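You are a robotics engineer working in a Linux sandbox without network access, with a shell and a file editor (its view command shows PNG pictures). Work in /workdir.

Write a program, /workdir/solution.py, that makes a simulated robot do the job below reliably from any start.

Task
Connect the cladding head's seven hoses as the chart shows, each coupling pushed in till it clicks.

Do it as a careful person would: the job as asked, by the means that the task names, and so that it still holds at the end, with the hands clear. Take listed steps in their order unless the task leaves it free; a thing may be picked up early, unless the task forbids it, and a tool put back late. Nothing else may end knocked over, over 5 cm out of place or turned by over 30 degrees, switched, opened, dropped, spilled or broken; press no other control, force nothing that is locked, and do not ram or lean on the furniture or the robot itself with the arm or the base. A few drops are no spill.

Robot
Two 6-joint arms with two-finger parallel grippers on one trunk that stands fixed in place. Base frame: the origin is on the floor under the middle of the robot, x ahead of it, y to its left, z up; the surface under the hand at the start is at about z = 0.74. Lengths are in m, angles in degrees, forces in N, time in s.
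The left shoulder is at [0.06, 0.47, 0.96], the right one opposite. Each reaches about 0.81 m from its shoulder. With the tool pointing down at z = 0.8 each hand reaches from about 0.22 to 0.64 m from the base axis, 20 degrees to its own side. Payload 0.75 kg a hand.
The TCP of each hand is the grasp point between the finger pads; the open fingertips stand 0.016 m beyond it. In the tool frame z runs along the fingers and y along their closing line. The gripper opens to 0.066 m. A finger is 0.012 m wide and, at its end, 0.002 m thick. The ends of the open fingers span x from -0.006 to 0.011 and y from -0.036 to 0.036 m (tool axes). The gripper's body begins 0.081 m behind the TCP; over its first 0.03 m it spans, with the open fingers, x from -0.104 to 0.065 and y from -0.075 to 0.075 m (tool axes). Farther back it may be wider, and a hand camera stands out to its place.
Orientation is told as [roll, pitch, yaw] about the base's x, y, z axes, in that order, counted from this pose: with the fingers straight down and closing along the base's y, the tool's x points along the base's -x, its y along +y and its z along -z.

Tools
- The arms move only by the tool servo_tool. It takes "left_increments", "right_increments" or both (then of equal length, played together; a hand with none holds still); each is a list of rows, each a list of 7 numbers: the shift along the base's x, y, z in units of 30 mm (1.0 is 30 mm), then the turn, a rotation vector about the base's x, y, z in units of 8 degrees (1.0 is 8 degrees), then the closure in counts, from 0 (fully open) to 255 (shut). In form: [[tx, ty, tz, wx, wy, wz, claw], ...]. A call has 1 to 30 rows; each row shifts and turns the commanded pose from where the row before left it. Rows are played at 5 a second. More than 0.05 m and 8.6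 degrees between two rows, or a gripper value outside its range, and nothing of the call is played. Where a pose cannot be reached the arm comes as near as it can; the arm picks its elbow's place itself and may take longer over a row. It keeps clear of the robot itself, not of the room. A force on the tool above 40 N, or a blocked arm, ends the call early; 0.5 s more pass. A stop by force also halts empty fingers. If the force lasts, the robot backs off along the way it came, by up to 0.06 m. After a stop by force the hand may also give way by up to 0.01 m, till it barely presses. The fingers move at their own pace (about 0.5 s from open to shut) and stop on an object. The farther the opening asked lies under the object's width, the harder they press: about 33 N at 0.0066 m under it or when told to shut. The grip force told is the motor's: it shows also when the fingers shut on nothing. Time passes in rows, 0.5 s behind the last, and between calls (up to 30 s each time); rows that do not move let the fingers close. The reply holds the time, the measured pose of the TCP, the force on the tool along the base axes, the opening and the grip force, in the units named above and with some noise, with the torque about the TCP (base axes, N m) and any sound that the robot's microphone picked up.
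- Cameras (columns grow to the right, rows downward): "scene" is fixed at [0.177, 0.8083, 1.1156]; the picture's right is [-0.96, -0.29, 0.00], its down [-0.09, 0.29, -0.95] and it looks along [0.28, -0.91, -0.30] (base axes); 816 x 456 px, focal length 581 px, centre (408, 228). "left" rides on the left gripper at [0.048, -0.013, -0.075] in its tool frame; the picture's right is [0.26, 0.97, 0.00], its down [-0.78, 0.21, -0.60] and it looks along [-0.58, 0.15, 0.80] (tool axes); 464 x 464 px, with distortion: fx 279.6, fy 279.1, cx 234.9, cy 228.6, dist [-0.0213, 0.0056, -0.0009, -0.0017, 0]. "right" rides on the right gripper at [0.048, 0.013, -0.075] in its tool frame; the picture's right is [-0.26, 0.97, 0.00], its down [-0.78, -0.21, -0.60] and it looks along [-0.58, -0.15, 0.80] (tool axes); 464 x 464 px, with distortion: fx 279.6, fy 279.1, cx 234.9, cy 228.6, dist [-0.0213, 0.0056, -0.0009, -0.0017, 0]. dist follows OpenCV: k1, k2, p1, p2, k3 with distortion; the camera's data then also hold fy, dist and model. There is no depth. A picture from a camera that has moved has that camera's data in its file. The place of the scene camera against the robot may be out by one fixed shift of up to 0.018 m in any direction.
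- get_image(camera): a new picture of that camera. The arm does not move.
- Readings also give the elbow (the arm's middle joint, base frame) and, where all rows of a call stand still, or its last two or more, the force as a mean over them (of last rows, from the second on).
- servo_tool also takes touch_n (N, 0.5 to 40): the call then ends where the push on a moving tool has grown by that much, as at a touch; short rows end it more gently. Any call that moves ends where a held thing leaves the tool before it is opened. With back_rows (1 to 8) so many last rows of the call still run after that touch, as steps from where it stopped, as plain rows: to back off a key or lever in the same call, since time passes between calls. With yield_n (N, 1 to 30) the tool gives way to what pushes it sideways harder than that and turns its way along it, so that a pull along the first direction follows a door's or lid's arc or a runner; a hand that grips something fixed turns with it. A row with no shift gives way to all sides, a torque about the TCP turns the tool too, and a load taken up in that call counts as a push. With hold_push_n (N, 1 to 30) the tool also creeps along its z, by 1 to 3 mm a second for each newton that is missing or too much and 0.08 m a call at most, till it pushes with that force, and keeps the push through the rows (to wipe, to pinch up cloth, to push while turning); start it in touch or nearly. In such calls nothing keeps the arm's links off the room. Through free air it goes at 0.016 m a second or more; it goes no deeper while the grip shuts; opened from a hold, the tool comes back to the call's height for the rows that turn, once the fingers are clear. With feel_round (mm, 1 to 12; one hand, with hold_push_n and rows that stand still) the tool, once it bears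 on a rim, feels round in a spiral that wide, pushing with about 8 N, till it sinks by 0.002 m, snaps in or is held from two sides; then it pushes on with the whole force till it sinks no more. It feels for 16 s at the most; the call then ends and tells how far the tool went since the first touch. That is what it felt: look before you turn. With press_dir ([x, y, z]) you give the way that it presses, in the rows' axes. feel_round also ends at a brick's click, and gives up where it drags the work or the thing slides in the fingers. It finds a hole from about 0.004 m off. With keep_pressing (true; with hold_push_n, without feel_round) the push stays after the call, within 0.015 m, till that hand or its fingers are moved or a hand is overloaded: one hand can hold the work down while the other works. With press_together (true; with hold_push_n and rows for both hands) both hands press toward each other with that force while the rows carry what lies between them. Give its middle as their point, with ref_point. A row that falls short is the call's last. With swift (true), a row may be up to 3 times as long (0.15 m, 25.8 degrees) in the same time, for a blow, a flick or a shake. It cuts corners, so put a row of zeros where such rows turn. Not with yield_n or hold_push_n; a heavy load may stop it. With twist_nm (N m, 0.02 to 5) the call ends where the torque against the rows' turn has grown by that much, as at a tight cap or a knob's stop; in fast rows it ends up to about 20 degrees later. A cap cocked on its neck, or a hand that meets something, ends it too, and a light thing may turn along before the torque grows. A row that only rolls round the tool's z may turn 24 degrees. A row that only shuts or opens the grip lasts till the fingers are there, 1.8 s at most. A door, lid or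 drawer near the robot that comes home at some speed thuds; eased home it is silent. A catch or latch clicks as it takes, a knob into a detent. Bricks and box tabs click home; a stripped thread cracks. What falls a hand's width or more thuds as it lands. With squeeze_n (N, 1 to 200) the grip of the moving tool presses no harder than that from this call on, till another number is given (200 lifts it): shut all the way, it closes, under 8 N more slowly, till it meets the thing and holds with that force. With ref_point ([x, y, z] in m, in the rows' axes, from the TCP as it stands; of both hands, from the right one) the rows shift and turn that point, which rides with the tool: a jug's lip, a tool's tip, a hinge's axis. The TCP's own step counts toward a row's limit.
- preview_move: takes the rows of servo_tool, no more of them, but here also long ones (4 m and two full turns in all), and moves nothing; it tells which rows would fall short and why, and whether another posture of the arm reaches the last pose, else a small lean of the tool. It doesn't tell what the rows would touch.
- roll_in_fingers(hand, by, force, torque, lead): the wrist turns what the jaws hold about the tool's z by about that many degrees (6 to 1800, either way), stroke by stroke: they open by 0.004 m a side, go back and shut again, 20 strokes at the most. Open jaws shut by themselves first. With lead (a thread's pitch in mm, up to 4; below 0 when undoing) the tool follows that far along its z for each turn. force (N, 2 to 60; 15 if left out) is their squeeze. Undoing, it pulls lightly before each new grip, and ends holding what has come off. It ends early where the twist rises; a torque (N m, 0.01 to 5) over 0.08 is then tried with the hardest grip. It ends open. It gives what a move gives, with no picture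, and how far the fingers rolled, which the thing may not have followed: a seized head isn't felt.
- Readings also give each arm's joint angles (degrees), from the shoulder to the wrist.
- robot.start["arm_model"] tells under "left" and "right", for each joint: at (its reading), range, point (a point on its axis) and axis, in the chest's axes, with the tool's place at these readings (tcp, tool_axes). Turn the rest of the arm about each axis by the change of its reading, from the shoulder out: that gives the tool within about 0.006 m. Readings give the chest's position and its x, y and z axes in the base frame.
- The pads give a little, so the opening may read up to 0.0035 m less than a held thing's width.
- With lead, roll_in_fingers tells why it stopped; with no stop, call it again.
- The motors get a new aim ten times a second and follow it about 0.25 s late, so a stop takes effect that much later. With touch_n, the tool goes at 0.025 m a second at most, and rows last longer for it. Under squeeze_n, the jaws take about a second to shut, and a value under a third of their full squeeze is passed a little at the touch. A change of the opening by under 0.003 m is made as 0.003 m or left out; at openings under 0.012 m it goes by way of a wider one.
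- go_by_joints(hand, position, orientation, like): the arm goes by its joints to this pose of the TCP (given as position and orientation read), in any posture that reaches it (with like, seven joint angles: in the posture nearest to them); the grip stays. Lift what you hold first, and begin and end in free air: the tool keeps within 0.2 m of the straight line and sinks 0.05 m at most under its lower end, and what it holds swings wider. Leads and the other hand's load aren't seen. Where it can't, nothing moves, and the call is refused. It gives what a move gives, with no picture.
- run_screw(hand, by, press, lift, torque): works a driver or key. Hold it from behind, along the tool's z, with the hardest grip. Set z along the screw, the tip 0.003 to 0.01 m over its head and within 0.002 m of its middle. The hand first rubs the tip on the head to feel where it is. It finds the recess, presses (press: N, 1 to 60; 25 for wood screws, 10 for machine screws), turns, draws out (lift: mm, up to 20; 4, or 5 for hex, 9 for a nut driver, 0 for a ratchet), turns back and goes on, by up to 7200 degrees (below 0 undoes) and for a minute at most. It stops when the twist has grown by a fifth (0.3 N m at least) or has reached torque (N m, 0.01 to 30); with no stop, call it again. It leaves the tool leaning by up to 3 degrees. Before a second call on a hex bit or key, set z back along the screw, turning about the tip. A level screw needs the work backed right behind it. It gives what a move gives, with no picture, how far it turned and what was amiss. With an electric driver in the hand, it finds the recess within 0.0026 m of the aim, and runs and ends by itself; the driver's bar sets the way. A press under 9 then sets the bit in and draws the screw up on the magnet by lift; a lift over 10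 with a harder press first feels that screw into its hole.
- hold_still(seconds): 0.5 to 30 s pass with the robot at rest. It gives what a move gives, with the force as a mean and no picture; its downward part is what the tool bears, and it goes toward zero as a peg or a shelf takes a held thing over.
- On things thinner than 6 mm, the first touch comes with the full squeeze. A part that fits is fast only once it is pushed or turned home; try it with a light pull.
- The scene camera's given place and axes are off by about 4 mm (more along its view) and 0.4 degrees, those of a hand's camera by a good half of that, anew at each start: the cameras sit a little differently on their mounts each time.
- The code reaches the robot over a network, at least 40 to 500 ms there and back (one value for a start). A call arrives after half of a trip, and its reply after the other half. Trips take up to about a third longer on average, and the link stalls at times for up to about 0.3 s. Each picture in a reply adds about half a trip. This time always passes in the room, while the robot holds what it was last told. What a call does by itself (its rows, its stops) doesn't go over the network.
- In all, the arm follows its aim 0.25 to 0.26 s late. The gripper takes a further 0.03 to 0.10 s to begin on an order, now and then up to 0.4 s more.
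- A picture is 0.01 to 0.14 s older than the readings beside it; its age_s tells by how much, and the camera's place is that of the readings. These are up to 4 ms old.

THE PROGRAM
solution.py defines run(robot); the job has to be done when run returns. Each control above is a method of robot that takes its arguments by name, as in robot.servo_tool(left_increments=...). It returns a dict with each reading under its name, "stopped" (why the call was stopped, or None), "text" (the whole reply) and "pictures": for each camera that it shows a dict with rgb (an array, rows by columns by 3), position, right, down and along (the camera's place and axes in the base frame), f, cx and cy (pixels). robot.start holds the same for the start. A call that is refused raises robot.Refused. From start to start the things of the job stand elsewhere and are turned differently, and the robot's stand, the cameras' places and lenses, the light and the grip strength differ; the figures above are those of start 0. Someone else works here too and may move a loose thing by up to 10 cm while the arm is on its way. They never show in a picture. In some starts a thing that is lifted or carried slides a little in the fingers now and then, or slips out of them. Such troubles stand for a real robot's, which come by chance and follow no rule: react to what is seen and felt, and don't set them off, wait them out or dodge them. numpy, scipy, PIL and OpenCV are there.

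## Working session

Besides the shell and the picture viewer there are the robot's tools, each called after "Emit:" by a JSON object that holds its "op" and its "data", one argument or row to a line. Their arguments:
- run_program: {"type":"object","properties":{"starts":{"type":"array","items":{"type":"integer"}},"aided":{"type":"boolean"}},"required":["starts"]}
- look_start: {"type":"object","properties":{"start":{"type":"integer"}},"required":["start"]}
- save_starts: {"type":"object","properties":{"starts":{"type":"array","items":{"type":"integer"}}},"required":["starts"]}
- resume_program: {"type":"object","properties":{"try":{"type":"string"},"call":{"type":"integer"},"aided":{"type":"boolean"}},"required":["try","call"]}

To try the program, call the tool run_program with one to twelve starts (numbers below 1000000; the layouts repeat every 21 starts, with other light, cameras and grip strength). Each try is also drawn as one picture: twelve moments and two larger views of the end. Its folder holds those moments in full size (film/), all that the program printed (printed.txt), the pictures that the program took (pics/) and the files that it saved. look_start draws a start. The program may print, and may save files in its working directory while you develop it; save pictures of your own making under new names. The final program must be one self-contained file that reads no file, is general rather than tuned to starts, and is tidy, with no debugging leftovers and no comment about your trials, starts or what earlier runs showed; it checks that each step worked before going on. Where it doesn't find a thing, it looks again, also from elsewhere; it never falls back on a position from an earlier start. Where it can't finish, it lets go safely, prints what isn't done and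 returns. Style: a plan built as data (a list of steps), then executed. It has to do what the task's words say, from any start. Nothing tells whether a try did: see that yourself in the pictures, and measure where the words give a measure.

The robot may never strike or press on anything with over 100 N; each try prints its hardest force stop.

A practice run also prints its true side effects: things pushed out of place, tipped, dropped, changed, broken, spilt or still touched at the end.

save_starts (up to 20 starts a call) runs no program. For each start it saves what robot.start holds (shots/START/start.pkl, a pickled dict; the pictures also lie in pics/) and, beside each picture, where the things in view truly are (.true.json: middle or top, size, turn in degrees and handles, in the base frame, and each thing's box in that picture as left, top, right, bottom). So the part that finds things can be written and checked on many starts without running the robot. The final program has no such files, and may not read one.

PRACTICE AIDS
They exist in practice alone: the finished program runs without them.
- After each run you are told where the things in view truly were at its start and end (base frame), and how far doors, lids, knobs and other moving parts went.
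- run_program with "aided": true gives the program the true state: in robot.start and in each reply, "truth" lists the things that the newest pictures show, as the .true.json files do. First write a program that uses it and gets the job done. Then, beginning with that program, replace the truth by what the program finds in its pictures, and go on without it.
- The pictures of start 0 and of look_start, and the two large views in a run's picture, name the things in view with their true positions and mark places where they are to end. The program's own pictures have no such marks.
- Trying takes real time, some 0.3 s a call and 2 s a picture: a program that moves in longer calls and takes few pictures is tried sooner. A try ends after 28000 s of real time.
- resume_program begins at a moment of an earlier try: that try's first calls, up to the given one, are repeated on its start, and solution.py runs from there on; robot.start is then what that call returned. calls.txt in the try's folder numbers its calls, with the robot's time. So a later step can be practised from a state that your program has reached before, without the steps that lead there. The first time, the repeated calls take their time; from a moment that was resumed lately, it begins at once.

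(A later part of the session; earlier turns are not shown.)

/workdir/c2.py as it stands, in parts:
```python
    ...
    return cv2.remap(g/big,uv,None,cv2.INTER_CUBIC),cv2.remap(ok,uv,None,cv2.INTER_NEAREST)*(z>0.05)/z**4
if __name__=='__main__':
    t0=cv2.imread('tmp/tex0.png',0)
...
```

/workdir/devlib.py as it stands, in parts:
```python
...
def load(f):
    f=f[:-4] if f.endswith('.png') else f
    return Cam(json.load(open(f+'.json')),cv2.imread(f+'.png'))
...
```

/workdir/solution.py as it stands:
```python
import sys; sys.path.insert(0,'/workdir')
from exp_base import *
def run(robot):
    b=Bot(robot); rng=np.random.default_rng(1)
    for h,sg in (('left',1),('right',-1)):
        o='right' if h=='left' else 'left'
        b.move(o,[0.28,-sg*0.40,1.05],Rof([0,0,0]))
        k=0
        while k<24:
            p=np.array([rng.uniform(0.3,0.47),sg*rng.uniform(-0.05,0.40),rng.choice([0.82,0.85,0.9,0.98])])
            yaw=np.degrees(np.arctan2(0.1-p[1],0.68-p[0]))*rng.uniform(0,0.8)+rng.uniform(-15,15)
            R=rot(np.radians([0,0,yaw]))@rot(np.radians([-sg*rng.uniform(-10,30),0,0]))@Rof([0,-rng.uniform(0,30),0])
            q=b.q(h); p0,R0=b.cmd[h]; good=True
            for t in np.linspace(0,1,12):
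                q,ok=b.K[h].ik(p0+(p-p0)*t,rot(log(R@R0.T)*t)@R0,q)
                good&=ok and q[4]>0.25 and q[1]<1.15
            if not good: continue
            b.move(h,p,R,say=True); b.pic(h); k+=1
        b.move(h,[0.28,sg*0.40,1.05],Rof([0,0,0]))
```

View /workdir/tmp/a.png

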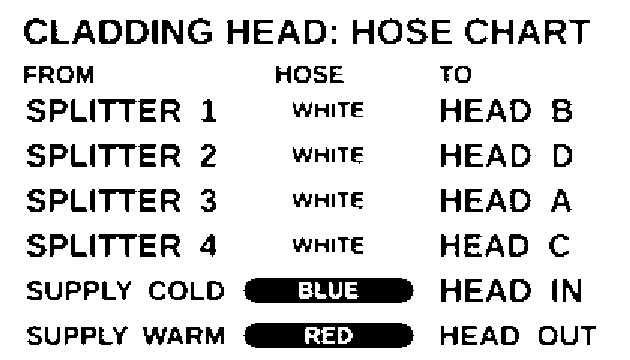

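```bash
cd /workdir; cat > parts/p00_head.py <<'E'
"""Connects the cladding head's seven hoses as the chart shows."""
import base64
import itertools
import zlib
from dataclasses import dataclass, field

import cv2
import numpy as np
from scipy import ndimage
from scipy.optimize import least_squares, linear_sum_assignment
from scipy.spatial.transform import Rotation

TABLE_Z = 0.74
HANDS = ("left", "right")
SIDE = {"left": 1.0, "right": -1.0}
UP = np.array([0.0, 0.0, 1.0])
TOOL_DOWN = np.diag([-1.0, 1.0, -1.0])


class Trouble(Exception):
    """A step did not work."""


# ---------------------------------------------------------------- geometry

def unit(v):
    v = np.asarray(v, float)
    return v / np.maximum(np.linalg.norm(v, axis=-1, keepdims=True), 1e-12)


def turn(v):
    """The rotation matrix of a rotation vector."""
    return cv2.Rodrigues(np.asarray(v, float))[0]


def turn_of(R):
    """The rotation vector of a rotation matrix."""
    return Rotation.from_matrix(R).as_rotvec()


def heading(yaw):
    return np.array([np.cos(yaw), np.sin(yaw), 0.0])


def yaw_of(v):
    return float(np.arctan2(v[1], v[0]))


def wrap(angle):
    return (angle + np.pi) % (2 * np.pi) - np.pi


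def hand_axes(yaw, pitch, roll=0.0):
    """Tool axes with the fingers leaning ahead by pitch and rolled about the heading."""
    return turn(UP * yaw) @ turn([roll, 0, 0]) @ turn([0, -pitch, 0]) @ TOOL_DOWN


def sample(image, uv, outside=0.0):
    """Bilinear look-up of an image at pixel places of any shape."""
    flat = np.nan_to_num(uv.reshape(-1, 2), nan=-9.0).astype(np.float32)
    width = 1024
    flat = np.vstack([flat, np.zeros((-len(flat) % width, 2), np.float32)])
    values = cv2.remap(image, flat.reshape(-1, width, 2), None, cv2.INTER_LINEAR,
                       borderValue=(outside,) * 4)
    values = values.reshape((-1,) + image.shape[2:])[:uv.size // 2]
    return values.reshape(uv.shape[:-1] + image.shape[2:])


def peak(score):
    """Column, row and height of the highest point of a score map, between pixels."""
    _, best, _, (x, y) = cv2.minMaxLoc(score)
    if not (0 < x < score.shape[1] - 1 and 0 < y < score.shape[0] - 1):
        return x, y, -1.0

    def vertex(a, b):
        return 0.5 * (a - b) / min(a - 2 * best + b, -1e-9)
    return (x + vertex(score[y, x - 1], score[y, x + 1]),
            y + vertex(score[y - 1, x], score[y + 1, x]), best)


def camera_pose(picture):
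    axes = np.array([picture["right"], picture["down"], picture["along"]], float).T
    return np.array(picture["position"], float), Rotation.from_matrix(axes).as_matrix()


class View:
    """A hand camera's picture with its lens and its place in the base frame."""

    def __init__(self, picture, hand, joints):
        self.hand, self.joints = hand, joints
        self.rgb = np.ascontiguousarray(picture["rgb"])
        self.grey = cv2.cvtColor(self.rgb, cv2.COLOR_RGB2GRAY).astype(np.float32)
        self.told = self.p, self.R = camera_pose(picture)
        self.K = np.array([[picture["f"], 0, picture["cx"]],
                           [0, picture.get("fy", picture["f"]), picture["cy"]], [0, 0, 1.0]])
        self.dist = np.array(picture.get("dist", [0.0] * 5), float)
        self.free = np.ones(self.grey.shape, np.float32)

    def project(self, points, pose=None):
        p, R = pose or (self.p, self.R)
        c = (np.asarray(points, float) - p) @ R
        depth = np.maximum(c[..., 2], 1e-4)
        x, y = np.clip(c[..., 0] / depth, -2, 2), np.clip(c[..., 1] / depth, -2, 2)
        k1, k2, p1, p2, k3 = self.dist
        r = x * x + y * y
        gain = 1 + r * (k1 + r * (k2 + r * k3))
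        u = x * gain + 2 * p1 * x * y + p2 * (r + 2 * x * x)
        v = y * gain + p1 * (r + 2 * y * y) + 2 * p2 * x * y
        return np.stack([self.K[0, 0] * u + self.K[0, 2], self.K[1, 1] * v + self.K[1, 2]], -1)

    def rays(self, uv):
        flat = cv2.undistortPoints(np.asarray(uv, float).reshape(-1, 1, 2), self.K, self.dist)
        return unit(np.c_[flat.reshape(-1, 2), np.ones(len(flat))]) @ self.R.T

    def at_height(self, uv, z):
        rays = self.rays(uv)
        return self.p + rays * ((z - self.p[2]) / np.minimum(rays[:, 2], -1e-3))[:, None]


E
cat > parts/p10_model.py <<'E'
# ---------------------------------------------------------------- the arm's model

JOINTS = [0, 1, 3, 4, 5, 6]
# Joint offsets, the camera's shift and turn on its mount, and the joints' give per N m.
ERROR_MEAN = np.r_[np.zeros(12), np.radians([0.0, 0.04, 0.28, 0.12])]
ERROR_SPREAD = np.r_[np.radians([0.8, 0.5, 0.5, 2.0, 2.0, 2.5]), [0.0025] * 3,
                     np.radians([0.3] * 3), np.radians([0.02, 0.04, 0.1, 0.1])]


class ArmModel:
    """Kinematics of one arm, and how its true poses differ from those that are read."""

    def __init__(self, start, hand):
        model, chest = start["arm_model"][hand], np.array(start["chest position"])
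        self.q0 = np.radians(model["at"])[JOINTS]
        self.points = np.array(model["point"])[JOINTS] + chest
        self.axes = unit(np.array(model["axis"])[JOINTS])
        self.limits = np.radians(model["range"])[JOINTS]
        self.p0 = np.array(model["tcp"]) + chest
        self.R0 = Rotation.from_matrix(np.array(model["tool_axes"]).T).as_matrix()
        p, R = camera_pose(start["pictures"][hand])
        self.mount = self.R0.T @ (p - self.p0), self.R0.T @ R
        self.errors = ERROR_MEAN.copy()

    def chain(self, q):
        """The tool's pose, and a point on each joint's axis with that axis."""
        R, t = np.eye(3), np.zeros(3)
        points, axes = np.empty((6, 3)), np.empty((6, 3))
        for i in range(6):
            points[i], axes[i] = R @ self.points[i] + t, R @ self.axes[i]
            R = R @ turn(self.axes[i] * (q[i] - self.q0[i]))
            t = points[i] - R @ self.points[i]
        return R @ self.p0 + t, R @ self.R0, points, axes

    def solve(self, p, R, q):
        """Joint angles near q for a pose, or None."""
        for _ in range(40):
            at, axes_now, points, axes = self.chain(q)
            miss = np.r_[p - at, 0.2 * cv2.Rodrigues(R @ axes_now.T)[0].ravel()]
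            if np.linalg.norm(miss) < 5e-5:
                return q
            J = np.vstack([np.cross(axes, at - points).T, 0.2 * axes.T])
            step = J.T @ np.linalg.solve(J @ J.T + 2e-6 * np.eye(6), miss)
            step *= min(1.0, 0.4 / np.abs(step).max())
            q = np.clip(q + step, self.limits[:, 0], self.limits[:, 1])
        return None

    def weight_torques(self, q):
        _, R, points, axes = self.chain(q)
        links = [(1, 0.8, (points[1] + points[2]) / 2), (2, 0.8, (points[2] + points[4]) / 2),
                 (5, 1.0, points[4] + 0.09 * R[:, 2] - 0.015 * R[:, 0])]
        torques = np.zeros(6)
        for last, mass, centre in links:
            levers = np.cross(centre - points, -9.8 * mass * UP)
            torques[:last + 1] += (axes * levers).sum(1)[:last + 1]
        return torques

    def offsets(self, torques, errors):
        return errors[:6] + np.r_[0, errors[12:], 0] * torques

    def true_tool(self, q, p, R):
        """Where the tool is when its joints read q and its pose reads p, R."""
        p_read, R_read = self.chain(q)[:2]
        p_true, R_true = self.chain(q + self.offsets(self.weight_torques(q), self.errors))[:2]
        return p_true + p - p_read, R_true @ R_read.T @ R

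    def told_tool(self, view):
        """The tool's pose as read when a picture was taken."""
        R = view.told[1] @ self.mount[1].T
        return view.told[0] - R @ self.mount[0], R

    def camera_on(self, p, R, errors):
        return p + R @ (self.mount[0] + errors[6:9]), R @ turn(errors[9:12]) @ self.mount[1]

    def place(self, view):
        """Gives a view the true poses of its tool and its camera."""
        view.tool = self.true_tool(view.joints, *self.told_tool(view))
        view.p, view.R = self.camera_on(*view.tool, self.errors)
        return view


E
cat > parts/p20_chart.py <<'E'
# ---------------------------------------------------------------- the chart

# The chart's print at one pixel a millimetre. It is the landmark by which the arms are gauged.
CHART_INK = """
@@INK@@
"""
CHART = 1 - np.unpackbits(np.frombuffer(zlib.decompress(base64.b64decode(CHART_INK)), np.uint8)
                          ).reshape(240, 420).astype(np.float32)
CHART_TILT = np.radians(30)
CHART_TOP_Z = 1.005
CHART_LETTERS = "BDAC"  # as they stand in CHART, from the top


def letter_cell(row):
    return slice(63 + 30 * row, 85 + 30 * row), slice(362, 388)


def chart_frame(place):
    """Top left corner and axes (right, down, into the sheet) of a chart at x, y, yaw."""
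    right = heading(place[2] - np.pi / 2)
    down = -heading(place[2]) * np.sin(CHART_TILT) - UP * np.cos(CHART_TILT)
    return np.array([place[0], place[1], CHART_TOP_Z]), np.c_[right, down, np.cross(right, down)]


def on_sheet(pixels):
    pixels = np.asarray(pixels, float)
    return np.concatenate([(pixels + 0.5) / 1000, np.zeros(pixels.shape[:-1] + (1,))], -1)


def flat_chart(view, pose):
    """The chart as a camera sees it from a pose in the chart's own frame, laid flat."""
    grid = np.stack(np.meshgrid(np.arange(420), np.arange(240)), -1)
    uv = view.project(on_sheet(grid), pose)
    paper = cv2.morphologyEx(view.grey, cv2.MORPH_CLOSE, np.ones((11, 11)))
    seen = cv2.erode(paper, np.ones((3, 3))) > 0.5 * np.percentile(view.grey, 90)
    return sample(view.grey, uv), sample(seen.astype(np.float32), uv) > 0.99


class ChartFinder:
    """Tells from where a picture shows the chart."""

    def __init__(self):
        self.sift = cv2.SIFT_create()
        large = cv2.GaussianBlur(cv2.resize(CHART, None, fx=2, fy=2), (0, 0), 1.6)
        keys, self.descriptors = self.sift.detectAndCompute((60 + 160 * large).astype(np.uint8), None)
        self.key_points = on_sheet([(np.array(k.pt) - 0.5) / 2 for k in keys])
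        self.soft = cv2.GaussianBlur(CHART, (0, 0), 0.9)
        corners = cv2.goodFeaturesToTrack(self.soft, 130, 0.1, 16, blockSize=11).reshape(-1, 2)
        self.patches = [(x, y) for x, y in corners.astype(int) if 16 <= x < 404 and 16 <= y < 224]

    def rough_pose(self, view):
        large = cv2.resize(view.grey, None, fx=2, fy=2, interpolation=cv2.INTER_CUBIC)
        keys, descriptors = self.sift.detectAndCompute(np.clip(large, 0, 255).astype(np.uint8), None)
        if len(keys) < 12:
            return None
        pairs = cv2.BFMatcher().knnMatch(descriptors, self.descriptors, k=2)
        pairs = [a for a, b in pairs if a.distance < 0.92 * b.distance]
        if len(pairs) < 12:
            return None
        uv = (np.array([keys[m.queryIdx].pt for m in pairs]) - 0.5) / 2
        found, r, t, inliers = cv2.solvePnPRansac(
            self.key_points[[m.trainIdx for m in pairs]], uv, view.K, view.dist,
            iterationsCount=3000, reprojectionError=2.5, flags=cv2.SOLVEPNP_SQPNP)
        if not found or len(inliers) < 10:
            return None
        return -turn(r).T @ t.ravel(), turn(r).T

    def matches(self, view, pose, reach):
        flat, seen = flat_chart(view, pose)
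        points, shown = [], []
        for x, y in self.patches:
            window = slice(y - 11 - reach, y + 12 + reach), slice(x - 11 - reach, x + 12 + reach)
            if seen[window].all():
                dx, dy, score = peak(cv2.matchTemplate(
                    flat[window], self.soft[y - 11:y + 12, x - 11:x + 12], cv2.TM_CCOEFF_NORMED))
                if score > 0.72:
                    points.append((x, y))
                    shown.append((x + dx - reach, y + dy - reach))
        if len(points) < 10:
            return None
        return on_sheet(points), view.project(on_sheet(shown), pose)

    def sighting(self, view, pose=None):
        """The camera's pose in the chart's frame with its covariance, or None."""
        pose = pose or self.rough_pose(view)
        for reach in (5, 3, 2):
            found = pose and self.matches(view, pose, reach)
            if not found:
                return None
            points, uv = found

            def moved(x, pose=pose):
                return pose[0] + x[:3], turn(x[3:]) @ pose[1]
            fit = least_squares(lambda x: (view.project(points, moved(x)) - uv).ravel(), np.zeros(6),
                                loss="cauchy", f_scale=0.3)
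            pose = moved(fit.x)
        if np.median(np.abs(fit.fun)) > 0.25:
            return None
        noise = np.linalg.inv(fit.jac.T @ fit.jac / 0.2 ** 2 + np.eye(6))
        return pose, noise + np.diag([0.0003] * 3 + [np.radians(0.05)] * 3) ** 2


def gauge(models, sightings):
    """Fits the arms' errors and the chart's place to (view, pose, covariance) sightings.

    Returns that place and how badly each sighting fits."""
    prepared, guesses = [], []
    for view, (p, R), covariance in sightings:
        model = models[view.hand]
        told, read = model.told_tool(view), model.chain(view.joints)
        prepared.append((view, p, R, np.linalg.inv(np.linalg.cholesky(covariance)),
                         model.weight_torques(view.joints), told[0] - read[0], read[1].T @ told[1]))
        axes = view.told[1] @ R.T
        guesses.append([*(view.told[0] - axes @ p)[:2], yaw_of(axes[:, 2])])

    def errors_of(x, hand):
        return ERROR_MEAN + ERROR_SPREAD * x[3:].reshape(2, -1)[HANDS.index(hand)]

    def misfits(x):
        corner, axes = chart_frame(x)
        rows = []
        for view, p, R, weight, torques, dp, dR in prepared:
            model, errors = models[view.hand], errors_of(x, view.hand)
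            tool = model.chain(view.joints + model.offsets(torques, errors))
            at, looks = model.camera_on(tool[0] + dp, tool[1] @ dR, errors)
            rows.append(weight @ np.r_[(at - corner) @ axes - p,
                                       cv2.Rodrigues(axes.T @ looks @ R.T)[0].ravel()])
        return np.array(rows)

    x = np.r_[np.median(guesses, 0), np.zeros(2 * len(ERROR_MEAN))]
    trust = np.ones(len(prepared))
    for _ in range(5):
        x = least_squares(lambda x: np.r_[(misfits(x) * trust[:, None]).ravel(), x[3:]], x, max_nfev=6).x
        badness = np.sqrt((misfits(x) ** 2).mean(1))
        trust = 1 / np.sqrt(1 + (badness / max(2.0, 1.5 * np.median(badness))) ** 4)
    for hand in HANDS:
        models[hand].errors = errors_of(x, hand)
    return x[:3], badness


def read_letters(sightings):
    """The head's ports that the chart gives for splitter ports 1 to 4, or None."""
    soft = cv2.GaussianBlur(CHART, (0, 0), 0.9)
    scores = np.zeros((4, 4))
    for view, pose, _ in sightings:
        flat, seen = flat_chart(view, pose)
        for row, letter in itertools.product(range(4), repeat=2):
            rows, columns = letter_cell(row)
            cell = slice(rows.start - 2, rows.stop + 2), slice(columns.start - 3, columns.stop + 3)
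            if seen[cell].all():
                match = cv2.matchTemplate(flat[cell], soft[letter_cell(letter)], cv2.TM_CCOEFF_NORMED)
                scores[row, letter] = max(scores[row, letter], match.max())
    rows, letters = linear_sum_assignment(-scores)
    if np.sort(scores[rows, letters])[1] < 0.8:
        return None
    return [CHART_LETTERS[i] for i in letters]


E
cat > build.py <<'E'
import glob,textwrap,sys
def source(extra=''):
    s=''.join(open(f).read() for f in sorted(glob.glob('/workdir/parts/p*.py')))
    s=s.replace('@@INK@@','\n'.join(textwrap.wrap(open('/workdir/parts/ink.b64').read(),100)))
    return s.rstrip()+'\n'+extra
if __name__=='__main__':
    open('/workdir/sol.py','w').write(source())
    if len(sys.argv)>1: open('/workdir/solution.py','w').write(source('' if sys.argv[1]=='final' else '\n\n'+open(sys.argv[1]).read()))
E
python3 build.py; cat > t_cal.py <<'E'
from sol import *
import sol,pickle,glob,json,time
np.set_printoptions(precision=4,suppress=True,linewidth=160)
def loadrun(run):
    L=pickle.load(open(f'runs/{run}/log.pkl','rb')); F=[f for f in sorted(glob.glob(f'runs/{run}/pics/*.png')) if '000_' not in f]
    st=pickle.load(open(f"shots/{run.split('start')[1]}/start.pkl",'rb')); V=[]
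    for f,e in zip(F,L):
        d=json.load(open(f[:-4]+'.json')); d['rgb']=cv2.imread(f)[...,::-1]
        V.append(View(d,e['cam'],np.radians(e['read'][e['cam']+'_joint angles'])[JOINTS]))
    return st,V,L
if __name__=='__main__':
  for run in ['005_start0','005_start21','005_start5','005_start2']:
    st,V,L=loadrun(run); M={h:ArmModel(st,h) for h in HANDS}; cf=ChartFinder(); t=time.time()
    S=[(v,*s) for v in V if (s:=cf.sighting(v))]; t1=time.time()
    place,bad=gauge(M,S); print(run,len(S),sum(s[0].hand=='right' for s in S),round(t1-t,1),round(time.time()-t1,1),place,read_letters(S)); print(bad.round(1))
    for h in HANDS: e=M[h].errors; print('  ',np.degrees(e[:6]).round(2),(e[6:9]*1000).round(1),np.degrees(e[9:]).round(2))
    for v in V: M[v.hand].place(v)
    pickle.dump((M,V,S,place,L[0]['truth']),open(f'tmp/cal_{run}.pkl','wb'))
E
python3 t_cal.py
```

```text
005_start0 22 9 34.8 2.8 [ 0.8268  0.3182 -0.1549] ['B', 'D', 'A', 'C']
[0.6 0.7 0.7 0.8 0.9 0.5 0.4 0.7 0.3 0.4 0.5 0.7 0.5 0.6 0.3 0.4 0.4 0.4 0.7 0.3 0.5 0.3]
   [ 0.73 -0.01 -0.03 -0.55 -2.17 -2.79] [-1.7  1.   1.9] [ 0.29  0.35  0.05 -0.01  0.02  0.25  0.03]
   [-0.75  0.03 -0.19  0.98 -0.06 -1.63] [-3.4  2.  -0.5] [-0.39  0.25 -0.06 -0.01  0.05  0.2   0.12]
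005_start21 29 9 35.1 2.8 [ 0.8278  0.3167 -0.1556] ['B', 'D', 'A', 'C']
[0.6 0.5 1.  0.4 0.7 1.2 1.1 0.5 0.7 0.5 0.8 0.4 0.5 1.1 0.8 0.6 0.3 0.7 0.6 0.6 0.5 0.3 0.6 0.9 0.4 0.6 0.4 0.5 0.4]
   [ 0.76 -0.15  0.09 -0.59 -2.2  -3.07] [-2.4  2.1  3.6] [ 0.2   0.22  0.05  0.   -0.01  0.28  0.05]
   [-0.81 -0.02 -0.22  0.96 -0.14 -1.75] [ 0.5  0.2 -2. ] [-0.04 -0.11 -0.02 -0.    0.06  0.24  0.13]Traceback (most recent call last):
  File "/workdir/t_cal.py", line 14, in <module>
    S=[(v,*s) for v in V if (s:=cf.sighting(v))]; t1=time.time()
                                ~~~~~~~~~~~^^^
  File "/workdir/sol.py", line 317, in sighting
    pose = pose or self.rough_pose(view)
                   ~~~~~~~~~~~~~~~^^^^^^
  File "/workdir/sol.py", line 293, in rough_pose
    found, r, t, inliers = cv2.solvePnPRansac(
                           ~~~~~~~~~~~~~~~~~~^
        self.key_points[[m.trainIdx for m in pairs]], uv, view.K, view.dist,
        ^^^^^^^^^^^^^^^^^^^^^^^^^^^^^^^^^^^^^^^^^^^^^^^^^^^^^^^^^^^^^^^^^^^^
        iterationsCount=3000, reprojectionError=2.5, flags=cv2.SOLVEPNP_SQPNP)
        ^^^^^^^^^^^^^^^^^^^^^^^^^^^^^^^^^^^^^^^^^^^^^^^^^^^^^^^^^^^^^^^^^^^^^^
cv2.error: OpenCV(4.12.0) /io/opencv/modules/calib3d/src/sqpnp.cpp:272: error: (-215:Assertion failed) s_(0) >= 1e-7 in function 'computeOmega'
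```

```bash
cd /workdir; python3 - <<'E'
import re
s=open('parts/p20_chart.py').read()
a=s.index('    def rough_pose'); b=s.index('    def matches')
s=s[:a]+'''    def rough_pose(self, view):
        """Matches the print with the picture, laid flat on a plane that leans like the chart."""
        ahead = view.told[0] + heading(yaw_of(view.told[1][:, 2])) * 0.1
        corner, axes = chart_frame([0.82, np.clip(ahead[1], -0.1, 0.3) + 0.55, 0.0])
        corner = corner - 0.15 * axes[:, 1]
        grid = np.stack(np.meshgrid(np.arange(1000), np.arange(520)), -1)
        uv = view.project(corner + on_sheet(grid) @ axes.T, view.told)
        flat = sample(view.grey, uv) * 220 / np.percentile(view.grey, 90)
        keys, descriptors = self.sift.detectAndCompute(np.clip(flat, 0, 255).astype(np.uint8), None)
        if len(keys) < 12:
            return None
        pairs = [m for near in cv2.BFMatcher().knnMatch(descriptors, self.descriptors, k=4) for m in near
                 if m.distance < min(330, 1.25 * near[0].distance)
                 and abs(wrap(np.radians(keys[m.queryIdx].angle - self.keys[m.trainIdx].angle))) < 0.5]
        if len(pairs) < 12:
            return None
        printed = np.array([self.keys[m.trainIdx].pt for m in pairs])
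        shown = np.array([keys[m.queryIdx].pt for m in pairs])
        warp, inliers = cv2.findHomography(printed, shown, cv2.USAC_DEFAULT, 3.0, maxIters=20000)
        if warp is None or len(np.unique(printed[inliers.ravel() > 0].round(), axis=0)) < 12:
            return None
        good = inliers.ravel() > 0
        found, r, t = cv2.solvePnP(on_sheet(printed[good]), sample(uv.astype(np.float32), shown[good]),
                                   view.K, view.dist)
        return (-turn(r).T @ t.ravel(), turn(r).T) if found else None

'''+s[b:]
s=s.replace('''        large = cv2.GaussianBlur(cv2.resize(CHART, None, fx=2, fy=2), (0, 0), 1.6)
        keys, self.descriptors = self.sift.detectAndCompute((60 + 160 * large).astype(np.uint8), None)
        self.key_points = on_sheet([(np.array(k.pt) - 0.5) / 2 for k in keys])
        self.soft = cv2.GaussianBlur(CHART, (0, 0), 0.9)
''','''        self.soft = cv2.GaussianBlur(CHART, (0, 0), 0.9)
        self.keys, self.descriptors = self.sift.detectAndCompute((60 + 160 * self.soft).astype(np.uint8), None)
''')
s=s.replace('''        ahead = view.told[0] + heading(yaw_of(view.told[1][:, 2])) * 0.1
        corner, axes = chart_frame([0.82, np.clip(ahead[1], -0.1, 0.3) + 0.55, 0.0])
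''','''        corner, axes = chart_frame([0.82, 0.65, 0.0])
''')
open('parts/p20_chart.py','w').write(s)
E
python3 build.py; python3 t_cal.py
```

```text
005_start0 37 14 13.8 5.3 [ 0.8267  0.3191 -0.154 ] ['B', 'D', 'A', 'C']
[0.6 0.7 0.5 0.9 0.6 0.8 0.9 1.  0.7 0.9 0.6 1.1 0.4 0.6 0.4 0.9 0.7 0.6 0.7 0.7 0.7 0.7 0.7 0.5 0.3 0.6 0.3 0.4 0.4 0.5 0.4 0.4 0.2 0.7 0.4 0.6 0.3]
   [ 0.68 -0.05  0.02 -0.53 -2.17 -2.79] [-1.4  1.   1.8] [ 0.28  0.38  0.06 -0.01  0.01  0.21  0.03]
   [-0.69  0.12 -0.2   0.96 -0.06 -1.62] [-3.7  1.9 -0.2] [-0.36  0.27 -0.06 -0.01  0.04  0.19  0.1 ]
005_start21 37 14 14.8 4.2 [ 0.828   0.3166 -0.1554] ['B', 'D', 'A', 'C']
[0.6 0.5 0.8 1.  0.4 0.6 1.2 1.1 0.5 0.7 0.4 0.8 0.4 0.5 1.1 0.9 0.6 0.4 1.  0.7 0.4 0.7 0.7 0.4 0.4 0.4 0.4 0.8 0.7 1.  0.4 0.5 0.5 0.7 0.4 0.5 0.5]
   [ 0.75 -0.1   0.05 -0.57 -2.2  -3.08] [-2.5  2.   3.7] [ 0.2   0.22  0.04 -0.   -0.    0.28  0.04]
   [-0.84  0.04 -0.23  0.96 -0.12 -1.79] [ 0.6  0.1 -1.8] [-0.07 -0.14 -0.02 -0.01  0.05  0.22  0.12]
005_start5 36 16 14.4 5.4 [0.7768 0.2662 0.1013] ['B', 'D', 'A', 'C']
[0.8 1.3 0.8 1.2 1.  1.  0.9 1.1 0.3 0.4 1.  0.6 0.9 0.5 0.7 1.  1.  0.9 1.1 0.8 0.5 0.4 0.6 0.4 0.6 0.7 0.6 0.3 0.5 0.4 0.8 0.3 0.6 0.5 0.4 0.7]
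   [-0.59 -0.05 -0.26  2.45  0.83  0.12] [-0.9  0.4  1.9] [ 0.38 -0.05 -0.01 -0.    0.02  0.19  0.03]
   [ 0.1  -0.01  0.03 -1.19  1.26  2.7 ] [-2.2  0.3  1.4] [-0.04 -0.1   0.04 -0.01  0.05  0.22  0.09]
005_start2 31 11 14.4 4.2 [ 0.848   0.4988 -0.0389] ['B', 'D', 'A', 'C']
[0.8 0.7 0.7 0.5 0.7 1.1 0.7 0.6 0.9 0.9 0.3 0.7 1.  0.7 0.6 0.8 0.7 0.6 0.8 0.8 0.5 0.9 0.5 0.4 0.4 0.4 0.8 0.6 0.3 0.5 0.6]
   [ 0.69  0.31 -0.47 -1.54 -0.65  1.17] [0.8 0.7 0.6] [-0.22 -0.22 -0.04  0.    0.01  0.25  0.06]
   [ 0.4   0.14 -0.02 -1.6  -0.74  0.16] [ 0.7  2.4 -5.4] [ 0.05  0.08 -0.03 -0.    0.03  0.19  0.16]
```

```bash
cd /workdir; cat > t_blk.py <<'E'
from sol import *
import pickle
np.set_printoptions(precision=4,suppress=True,linewidth=160)
def load(run):
    M,V,S,place,T=pickle.load(open(f'tmp/cal_{run}.pkl','rb'))
    for h in HANDS:
        mx=np.percentile([v.grey for v in V if v.hand==h],85,axis=0); m=(mx<75).astype(np.uint8)
        m=cv2.dilate(m,np.ones((5,5)))
        for v in V:
            if v.hand==h: v.free=1-m.astype(np.float32)
    return M,V,S,place,T
def mosaic(V,X,power=4,normal=UP):
    A=0;B=0
    for v in V:
        uv=v.project(X); d=np.linalg.norm(X-v.p,axis=-1); c=np.clip((v.p-X)@normal/d,0,1)
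        w=(sample(v.free,uv)>0.99)*(c/d**2)**power; A=A+sample(v.rgb.astype(np.float32),uv)*w[...,None]; B=B+w
    return (A/(B[...,None]+1e-9))
if __name__=='__main__':
    M,V,S,place,T=load('005_start0')
    out=[]
    for z,xs in ((0.747,(0.64,0.36)),(0.79,(0.68,0.52))):
        y,x=np.meshgrid(np.arange(0.38,-0.36,-0.0005),np.arange(*xs,-0.0005)); X=np.stack([x,y,0*x+z],-1)
        im=np.ascontiguousarray(mosaic(V,X)[...,::-1]).astype(np.uint8)
        if z<0.75:
            for t in T:
                if 'coupling' in t['name']:
                    for s in (-.021,0,.021):
                        c=t['centre']+heading(np.radians(t['yaw']+90))*s; cv2.circle(im,(round((0.38-c[1])*2000),round((0.64-c[0])*2000)),2,(0,0,255),-1)
        out.append(im)
    cv2.imwrite('tmp/a.png',np.vstack(out[::-1]))
E
python3 t_blk.py
```

```text
(no output)
```

View /workdir/tmp/a.png

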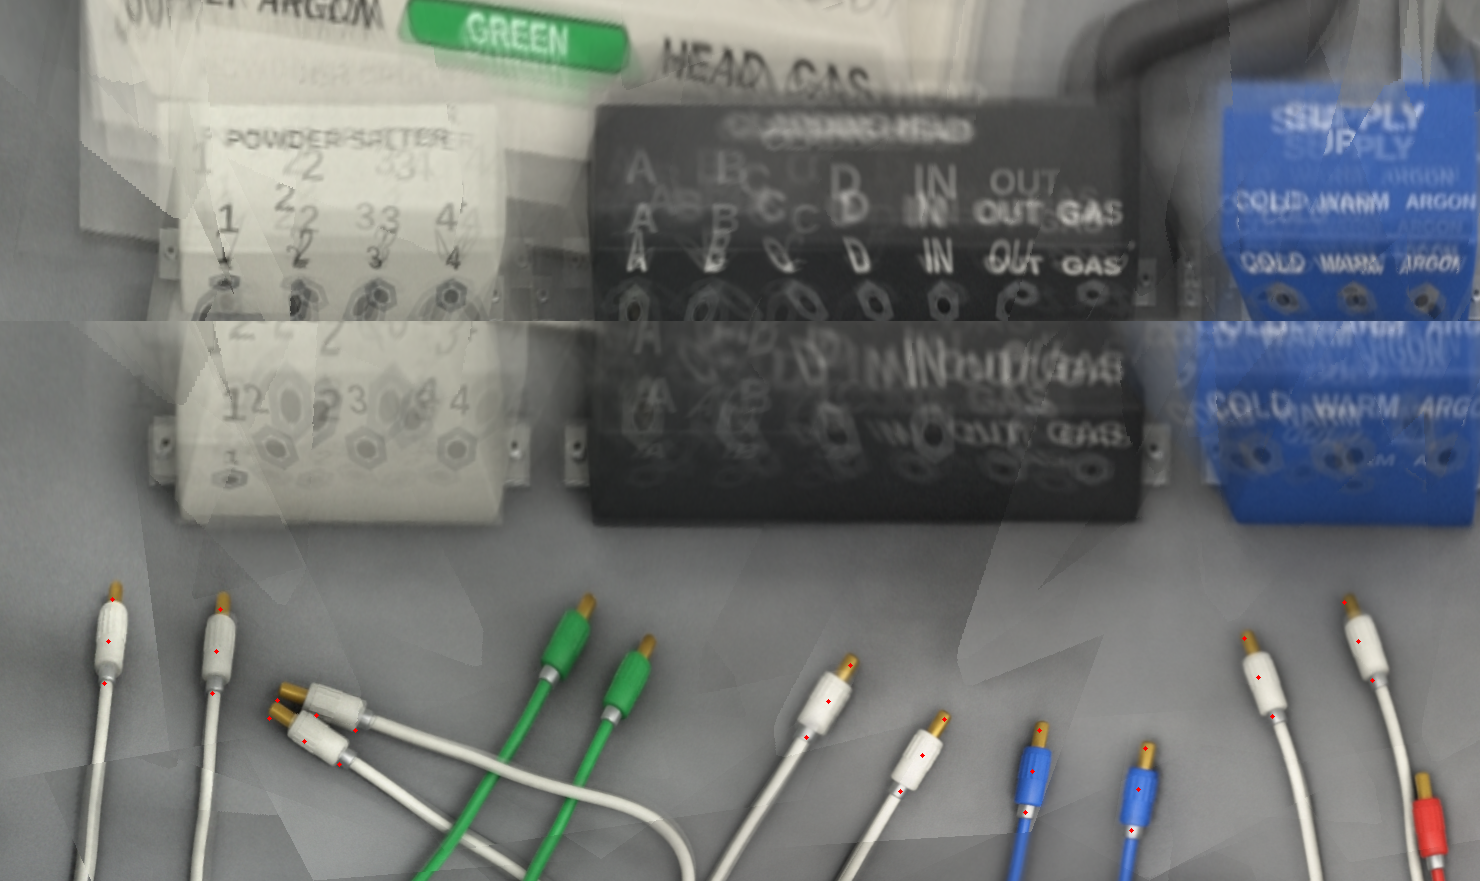

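```bash
cd /workdir; cat > t_blk2.py <<'E'
from t_blk import *
def brass(v):
    f=v.rgb.astype(np.float32); r,g,b=f[...,0],f[...,1],f[...,2]
    m=((r-b>0.38*r)&(g>0.55*r)&(g<0.92*r)&(r>50)&(v.free>0)).astype(np.uint8)
    n,l,st,c=cv2.connectedComponentsWithStats(m); return c[1:][st[1:,4]>8]
def tri(L):
    A=sum(np.eye(3)-np.outer(d,d) for p,d in L); return np.linalg.solve(A,sum((np.eye(3)-np.outer(d,d))@p for p,d in L))
for run in ['005_start0','005_start21','005_start5','005_start2']:
    M,V,S,place,T=load(run); B=[brass(v) for v in V]; D=[]
    for t in T:
        if 'coupling' in t['name'] and t['tilt']==90:
            a=heading(np.radians(t['yaw']+90)); a=a*np.sign(a[0]); c=t['centre']+a*0.017; L=[]
            for v,b in zip(V,B):
                if len(b) and v.p[2]>0.88:
                    P=v.at_height(b,0.75); d=np.linalg.norm(P-c-[0,0,0.003],axis=1); i=d.argmin()
                    if d[i]<0.008: L.append((v.p,v.rays(b[i])[0]))
            if len(L)>5: D.append(tri(L)-c)
    print(run,len(D),(np.mean(D,0)*1000).round(1),(np.std(D,0)*1000).round(1))
M,V,S,place,T=load('005_start0')
out=[]
for x0 in (0.539,):
  for y0,y1 in ((0.31,-0.04),(-0.04,-0.39)):
    y,z=np.meshgrid(np.arange(y0,y1,-0.00025)[:1400],np.arange(0.82,0.735,-0.00025)); X=np.stack([0*y+x0,y,z],-1)
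    im=np.ascontiguousarray(mosaic(V,X,6,np.array([-1.,0,0]))[...,::-1]).astype(np.uint8); out.append(im)
cv2.imwrite('tmp/a.png',np.vstack(out))
E
python3 t_blk2.py
```

```text
005_start0 9 [ 2.5 -2.   0.6] [1.3 1.1 0.9]
005_start21 8 [ 2.7 -3.5  0.6] [1.6 0.9 0.9]
005_start5 4 [-4.4 -2.3  1.3] [0.7 0.2 0.9]
005_start2 6 [ 1.3 -1.   0.2] [0.7 0.2 0.3]
```

View /workdir/tmp/a.png

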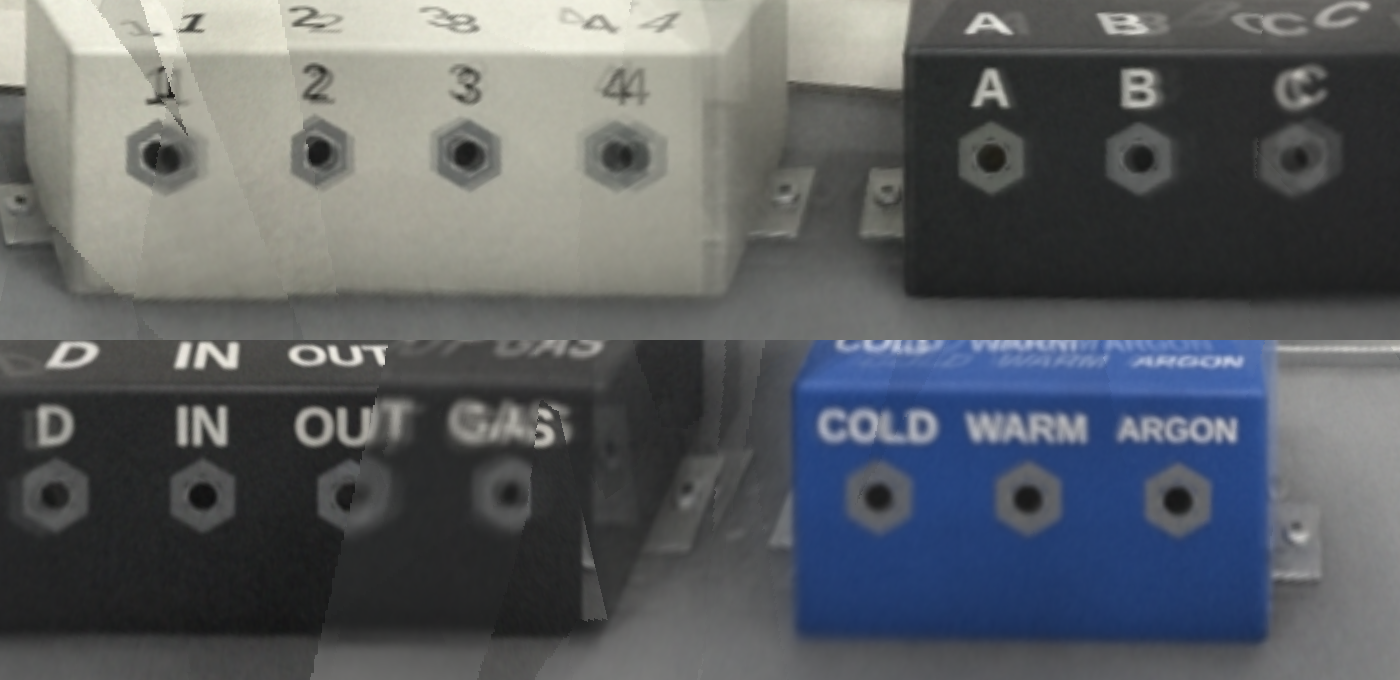

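```bash
cd /workdir; cat > t_blk3.py <<'E'
from t_blk import *
def tri(L):
    A=sum(np.eye(3)-np.outer(d,d) for p,d in L); return np.linalg.solve(A,sum((np.eye(3)-np.outer(d,d))@p for p,d in L))
yy,xx=np.mgrid[-12:13,-12:13]*0.0005
tp=cv2.GaussianBlur((np.hypot(xx,yy)>0.0034).astype(np.float32),(0,0),1.2)
for run in ['005_start0','005_start21','005_start5','005_start2']:
    M,V,S,place,T=load(run); hits=[]
    for v in V:
        y,z=np.meshgrid(np.arange(0.55,-0.45,-0.0005),np.arange(0.83,0.73,-0.0005)); X=np.stack([0*y+0.55,y,z],-1); uv=v.project(X)
        f=sample(v.grey,uv); ok=cv2.erode((sample(v.free,uv)>0.99).astype(np.uint8),np.ones((25,25)))[12:-12,12:-12]
        m=cv2.matchTemplate(f,tp,cv2.TM_CCOEFF_NORMED)*ok
        for j,i in zip(*np.nonzero((m>0.8)&(m==cv2.dilate(m,np.ones((15,15)))))):
            if 1<=j<m.shape[0]-1 and 1<=i<m.shape[1]-1:
                dx,dy,_=peak(m[j-1:j+2,i-1:i+2].copy()); P=np.array([0.55,0.55-(i-1+dx+12)*0.0005,0.83-(j-1+dy+12)*0.0005])
                if np.linalg.norm(P-v.p)<0.33: hits.append((v.p,unit(P-v.p),v.hand))
    O=np.array([h[0] for h in hits]); D=np.array([h[1] for h in hits]); left=np.ones(len(O),bool); ports=[]
    y,x,z=np.meshgrid(np.arange(0.55,-0.45,-0.001),np.arange(0.53,0.59,0.001),np.arange(0.768,0.782,0.002)); G=np.stack([x,y,z],-1).reshape(-1,3)
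    dist=lambda P:np.linalg.norm(np.cross(P-O,D),axis=1)
    vote=np.array([np.exp(-np.sum(np.cross(G-o,d)**2,1)/2/0.001**2).astype(np.float16) for o,d in zip(O,D)])
    for k in range(14):
        s=vote[left].sum(0,dtype=np.float32); P=G[s.argmax()]
        for _ in range(3): m=left&(dist(P)<0.0015); P=tri(list(zip(O[m],D[m]))) if m.sum()>1 else P
        ports.append([*P,m.sum(),dist(P)[m].mean()*1000]); left&=dist(P)>0.003
    ports=np.array(sorted(ports,key=lambda p:-p[1])); print(run); print(ports[:,0],'\n',ports[:,1],'\n',np.diff(ports[:,1]),'\n',ports[:,2],'\n',ports[:,3],ports[:,4].round(1))
E
python3 t_blk3.py
```

```text
005_start0
[0.5451 0.5449 0.5448 0.5447 0.5444 0.5441 0.5438 0.5436 0.5433 0.5431 0.5425 0.5419 0.5412 0.541 ] 
 [ 0.2676  0.2297  0.1917  0.1538  0.0617  0.0237 -0.0142 -0.0522 -0.09   -0.1281 -0.1663 -0.2582 -0.2962 -0.334 ] 
 [-0.0379 -0.038  -0.0379 -0.0921 -0.038  -0.0379 -0.038  -0.0379 -0.0381 -0.0382 -0.0919 -0.0381 -0.0378] 
 [0.7777 0.7777 0.7775 0.7774 0.7773 0.7773 0.7773 0.7773 0.7774 0.7776 0.7779 0.7781 0.7785 0.7785] 
 [ 5.  9. 12. 13. 16. 17. 12. 11.  9.  8.  7.  9.  7.  5.] [0.4 0.4 0.4 0.3 0.3 0.3 0.3 0.2 0.3 0.3 0.3 0.4 0.3 0.3]
005_start21
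[0.5464 0.5462 0.546  0.5457 0.5453 0.5448 0.5444 0.5443 0.544  0.5436 0.5432 0.5422 0.542  0.5416] 
 [ 0.2656  0.2276  0.1896  0.1516  0.0597  0.0217 -0.0162 -0.054  -0.092  -0.1301 -0.1682 -0.2601 -0.2981 -0.336 ] 
 [-0.038  -0.038  -0.038  -0.092  -0.038  -0.0379 -0.0378 -0.038  -0.0381 -0.038  -0.092  -0.0379 -0.0379] 
 [0.7775 0.7775 0.7774 0.7774 0.7772 0.7774 0.7775 0.7773 0.7774 0.7775 0.7776 0.778  0.7779 0.778 ] 
 [ 5.  9. 13. 15. 16. 17. 12. 11.  7.  8.  7.  9.  8.  5.] [0.3 0.3 0.3 0.4 0.3 0.4 0.3 0.3 0.2 0.3 0.2 0.3 0.2 0.2]
005_start5
[0.5366 0.5366 0.5366 0.5367 0.5362 0.536  0.536  0.5356 0.5355 0.5353 0.5351 0.5348 0.5348 0.5336] 
 [ 0.2178  0.1798  0.1418  0.1037  0.0116 -0.0264 -0.0643 -0.1024 -0.1404 -0.1785 -0.2164 -0.3082 -0.346  -0.3839] 
 [-0.038  -0.0379 -0.0382 -0.092  -0.038  -0.0379 -0.0381 -0.038  -0.0381 -0.0379 -0.0918 -0.0378 -0.0379] 
 [0.7776 0.7773 0.7773 0.777  0.7772 0.7774 0.7772 0.7777 0.7777 0.7777 0.778  0.7782 0.7781 0.7785] 
 [11. 13. 12. 11.  9. 10. 10.  6.  7.  6.  7.  6.  5.  3.] [0.4 0.5 0.5 0.5 0.3 0.2 0.3 0.2 0.3 0.3 0.4 0.3 0.3 0.2]
005_start2
[0.559  0.5444 0.5436 0.5433 0.5428 0.5427 0.5423 0.5422 0.5422 0.5422 0.542  0.5414 0.5418 0.5417] 
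 [ 0.425   0.3809  0.3426  0.3046  0.2127  0.1746  0.1367  0.0988  0.0609  0.0229 -0.0149 -0.1068 -0.1446 -0.1826] 
 [-0.0441 -0.0383 -0.038  -0.092  -0.038  -0.038  -0.0379 -0.0379 -0.038  -0.0379 -0.0918 -0.0379 -0.0379] 
 [0.77   0.777  0.7775 0.7773 0.7774 0.7775 0.7776 0.7777 0.7776 0.7776 0.7776 0.7775 0.7769 0.777 ] 
 [ 1.  2.  4.  6. 11. 14. 14. 13. 15. 14.  8.  8.  6.  8.] [0.  0.1 0.3 0.3 0.4 0.3 0.3 0.3 0.3 0.4 0.3 0.3 0.4 0.4]
```

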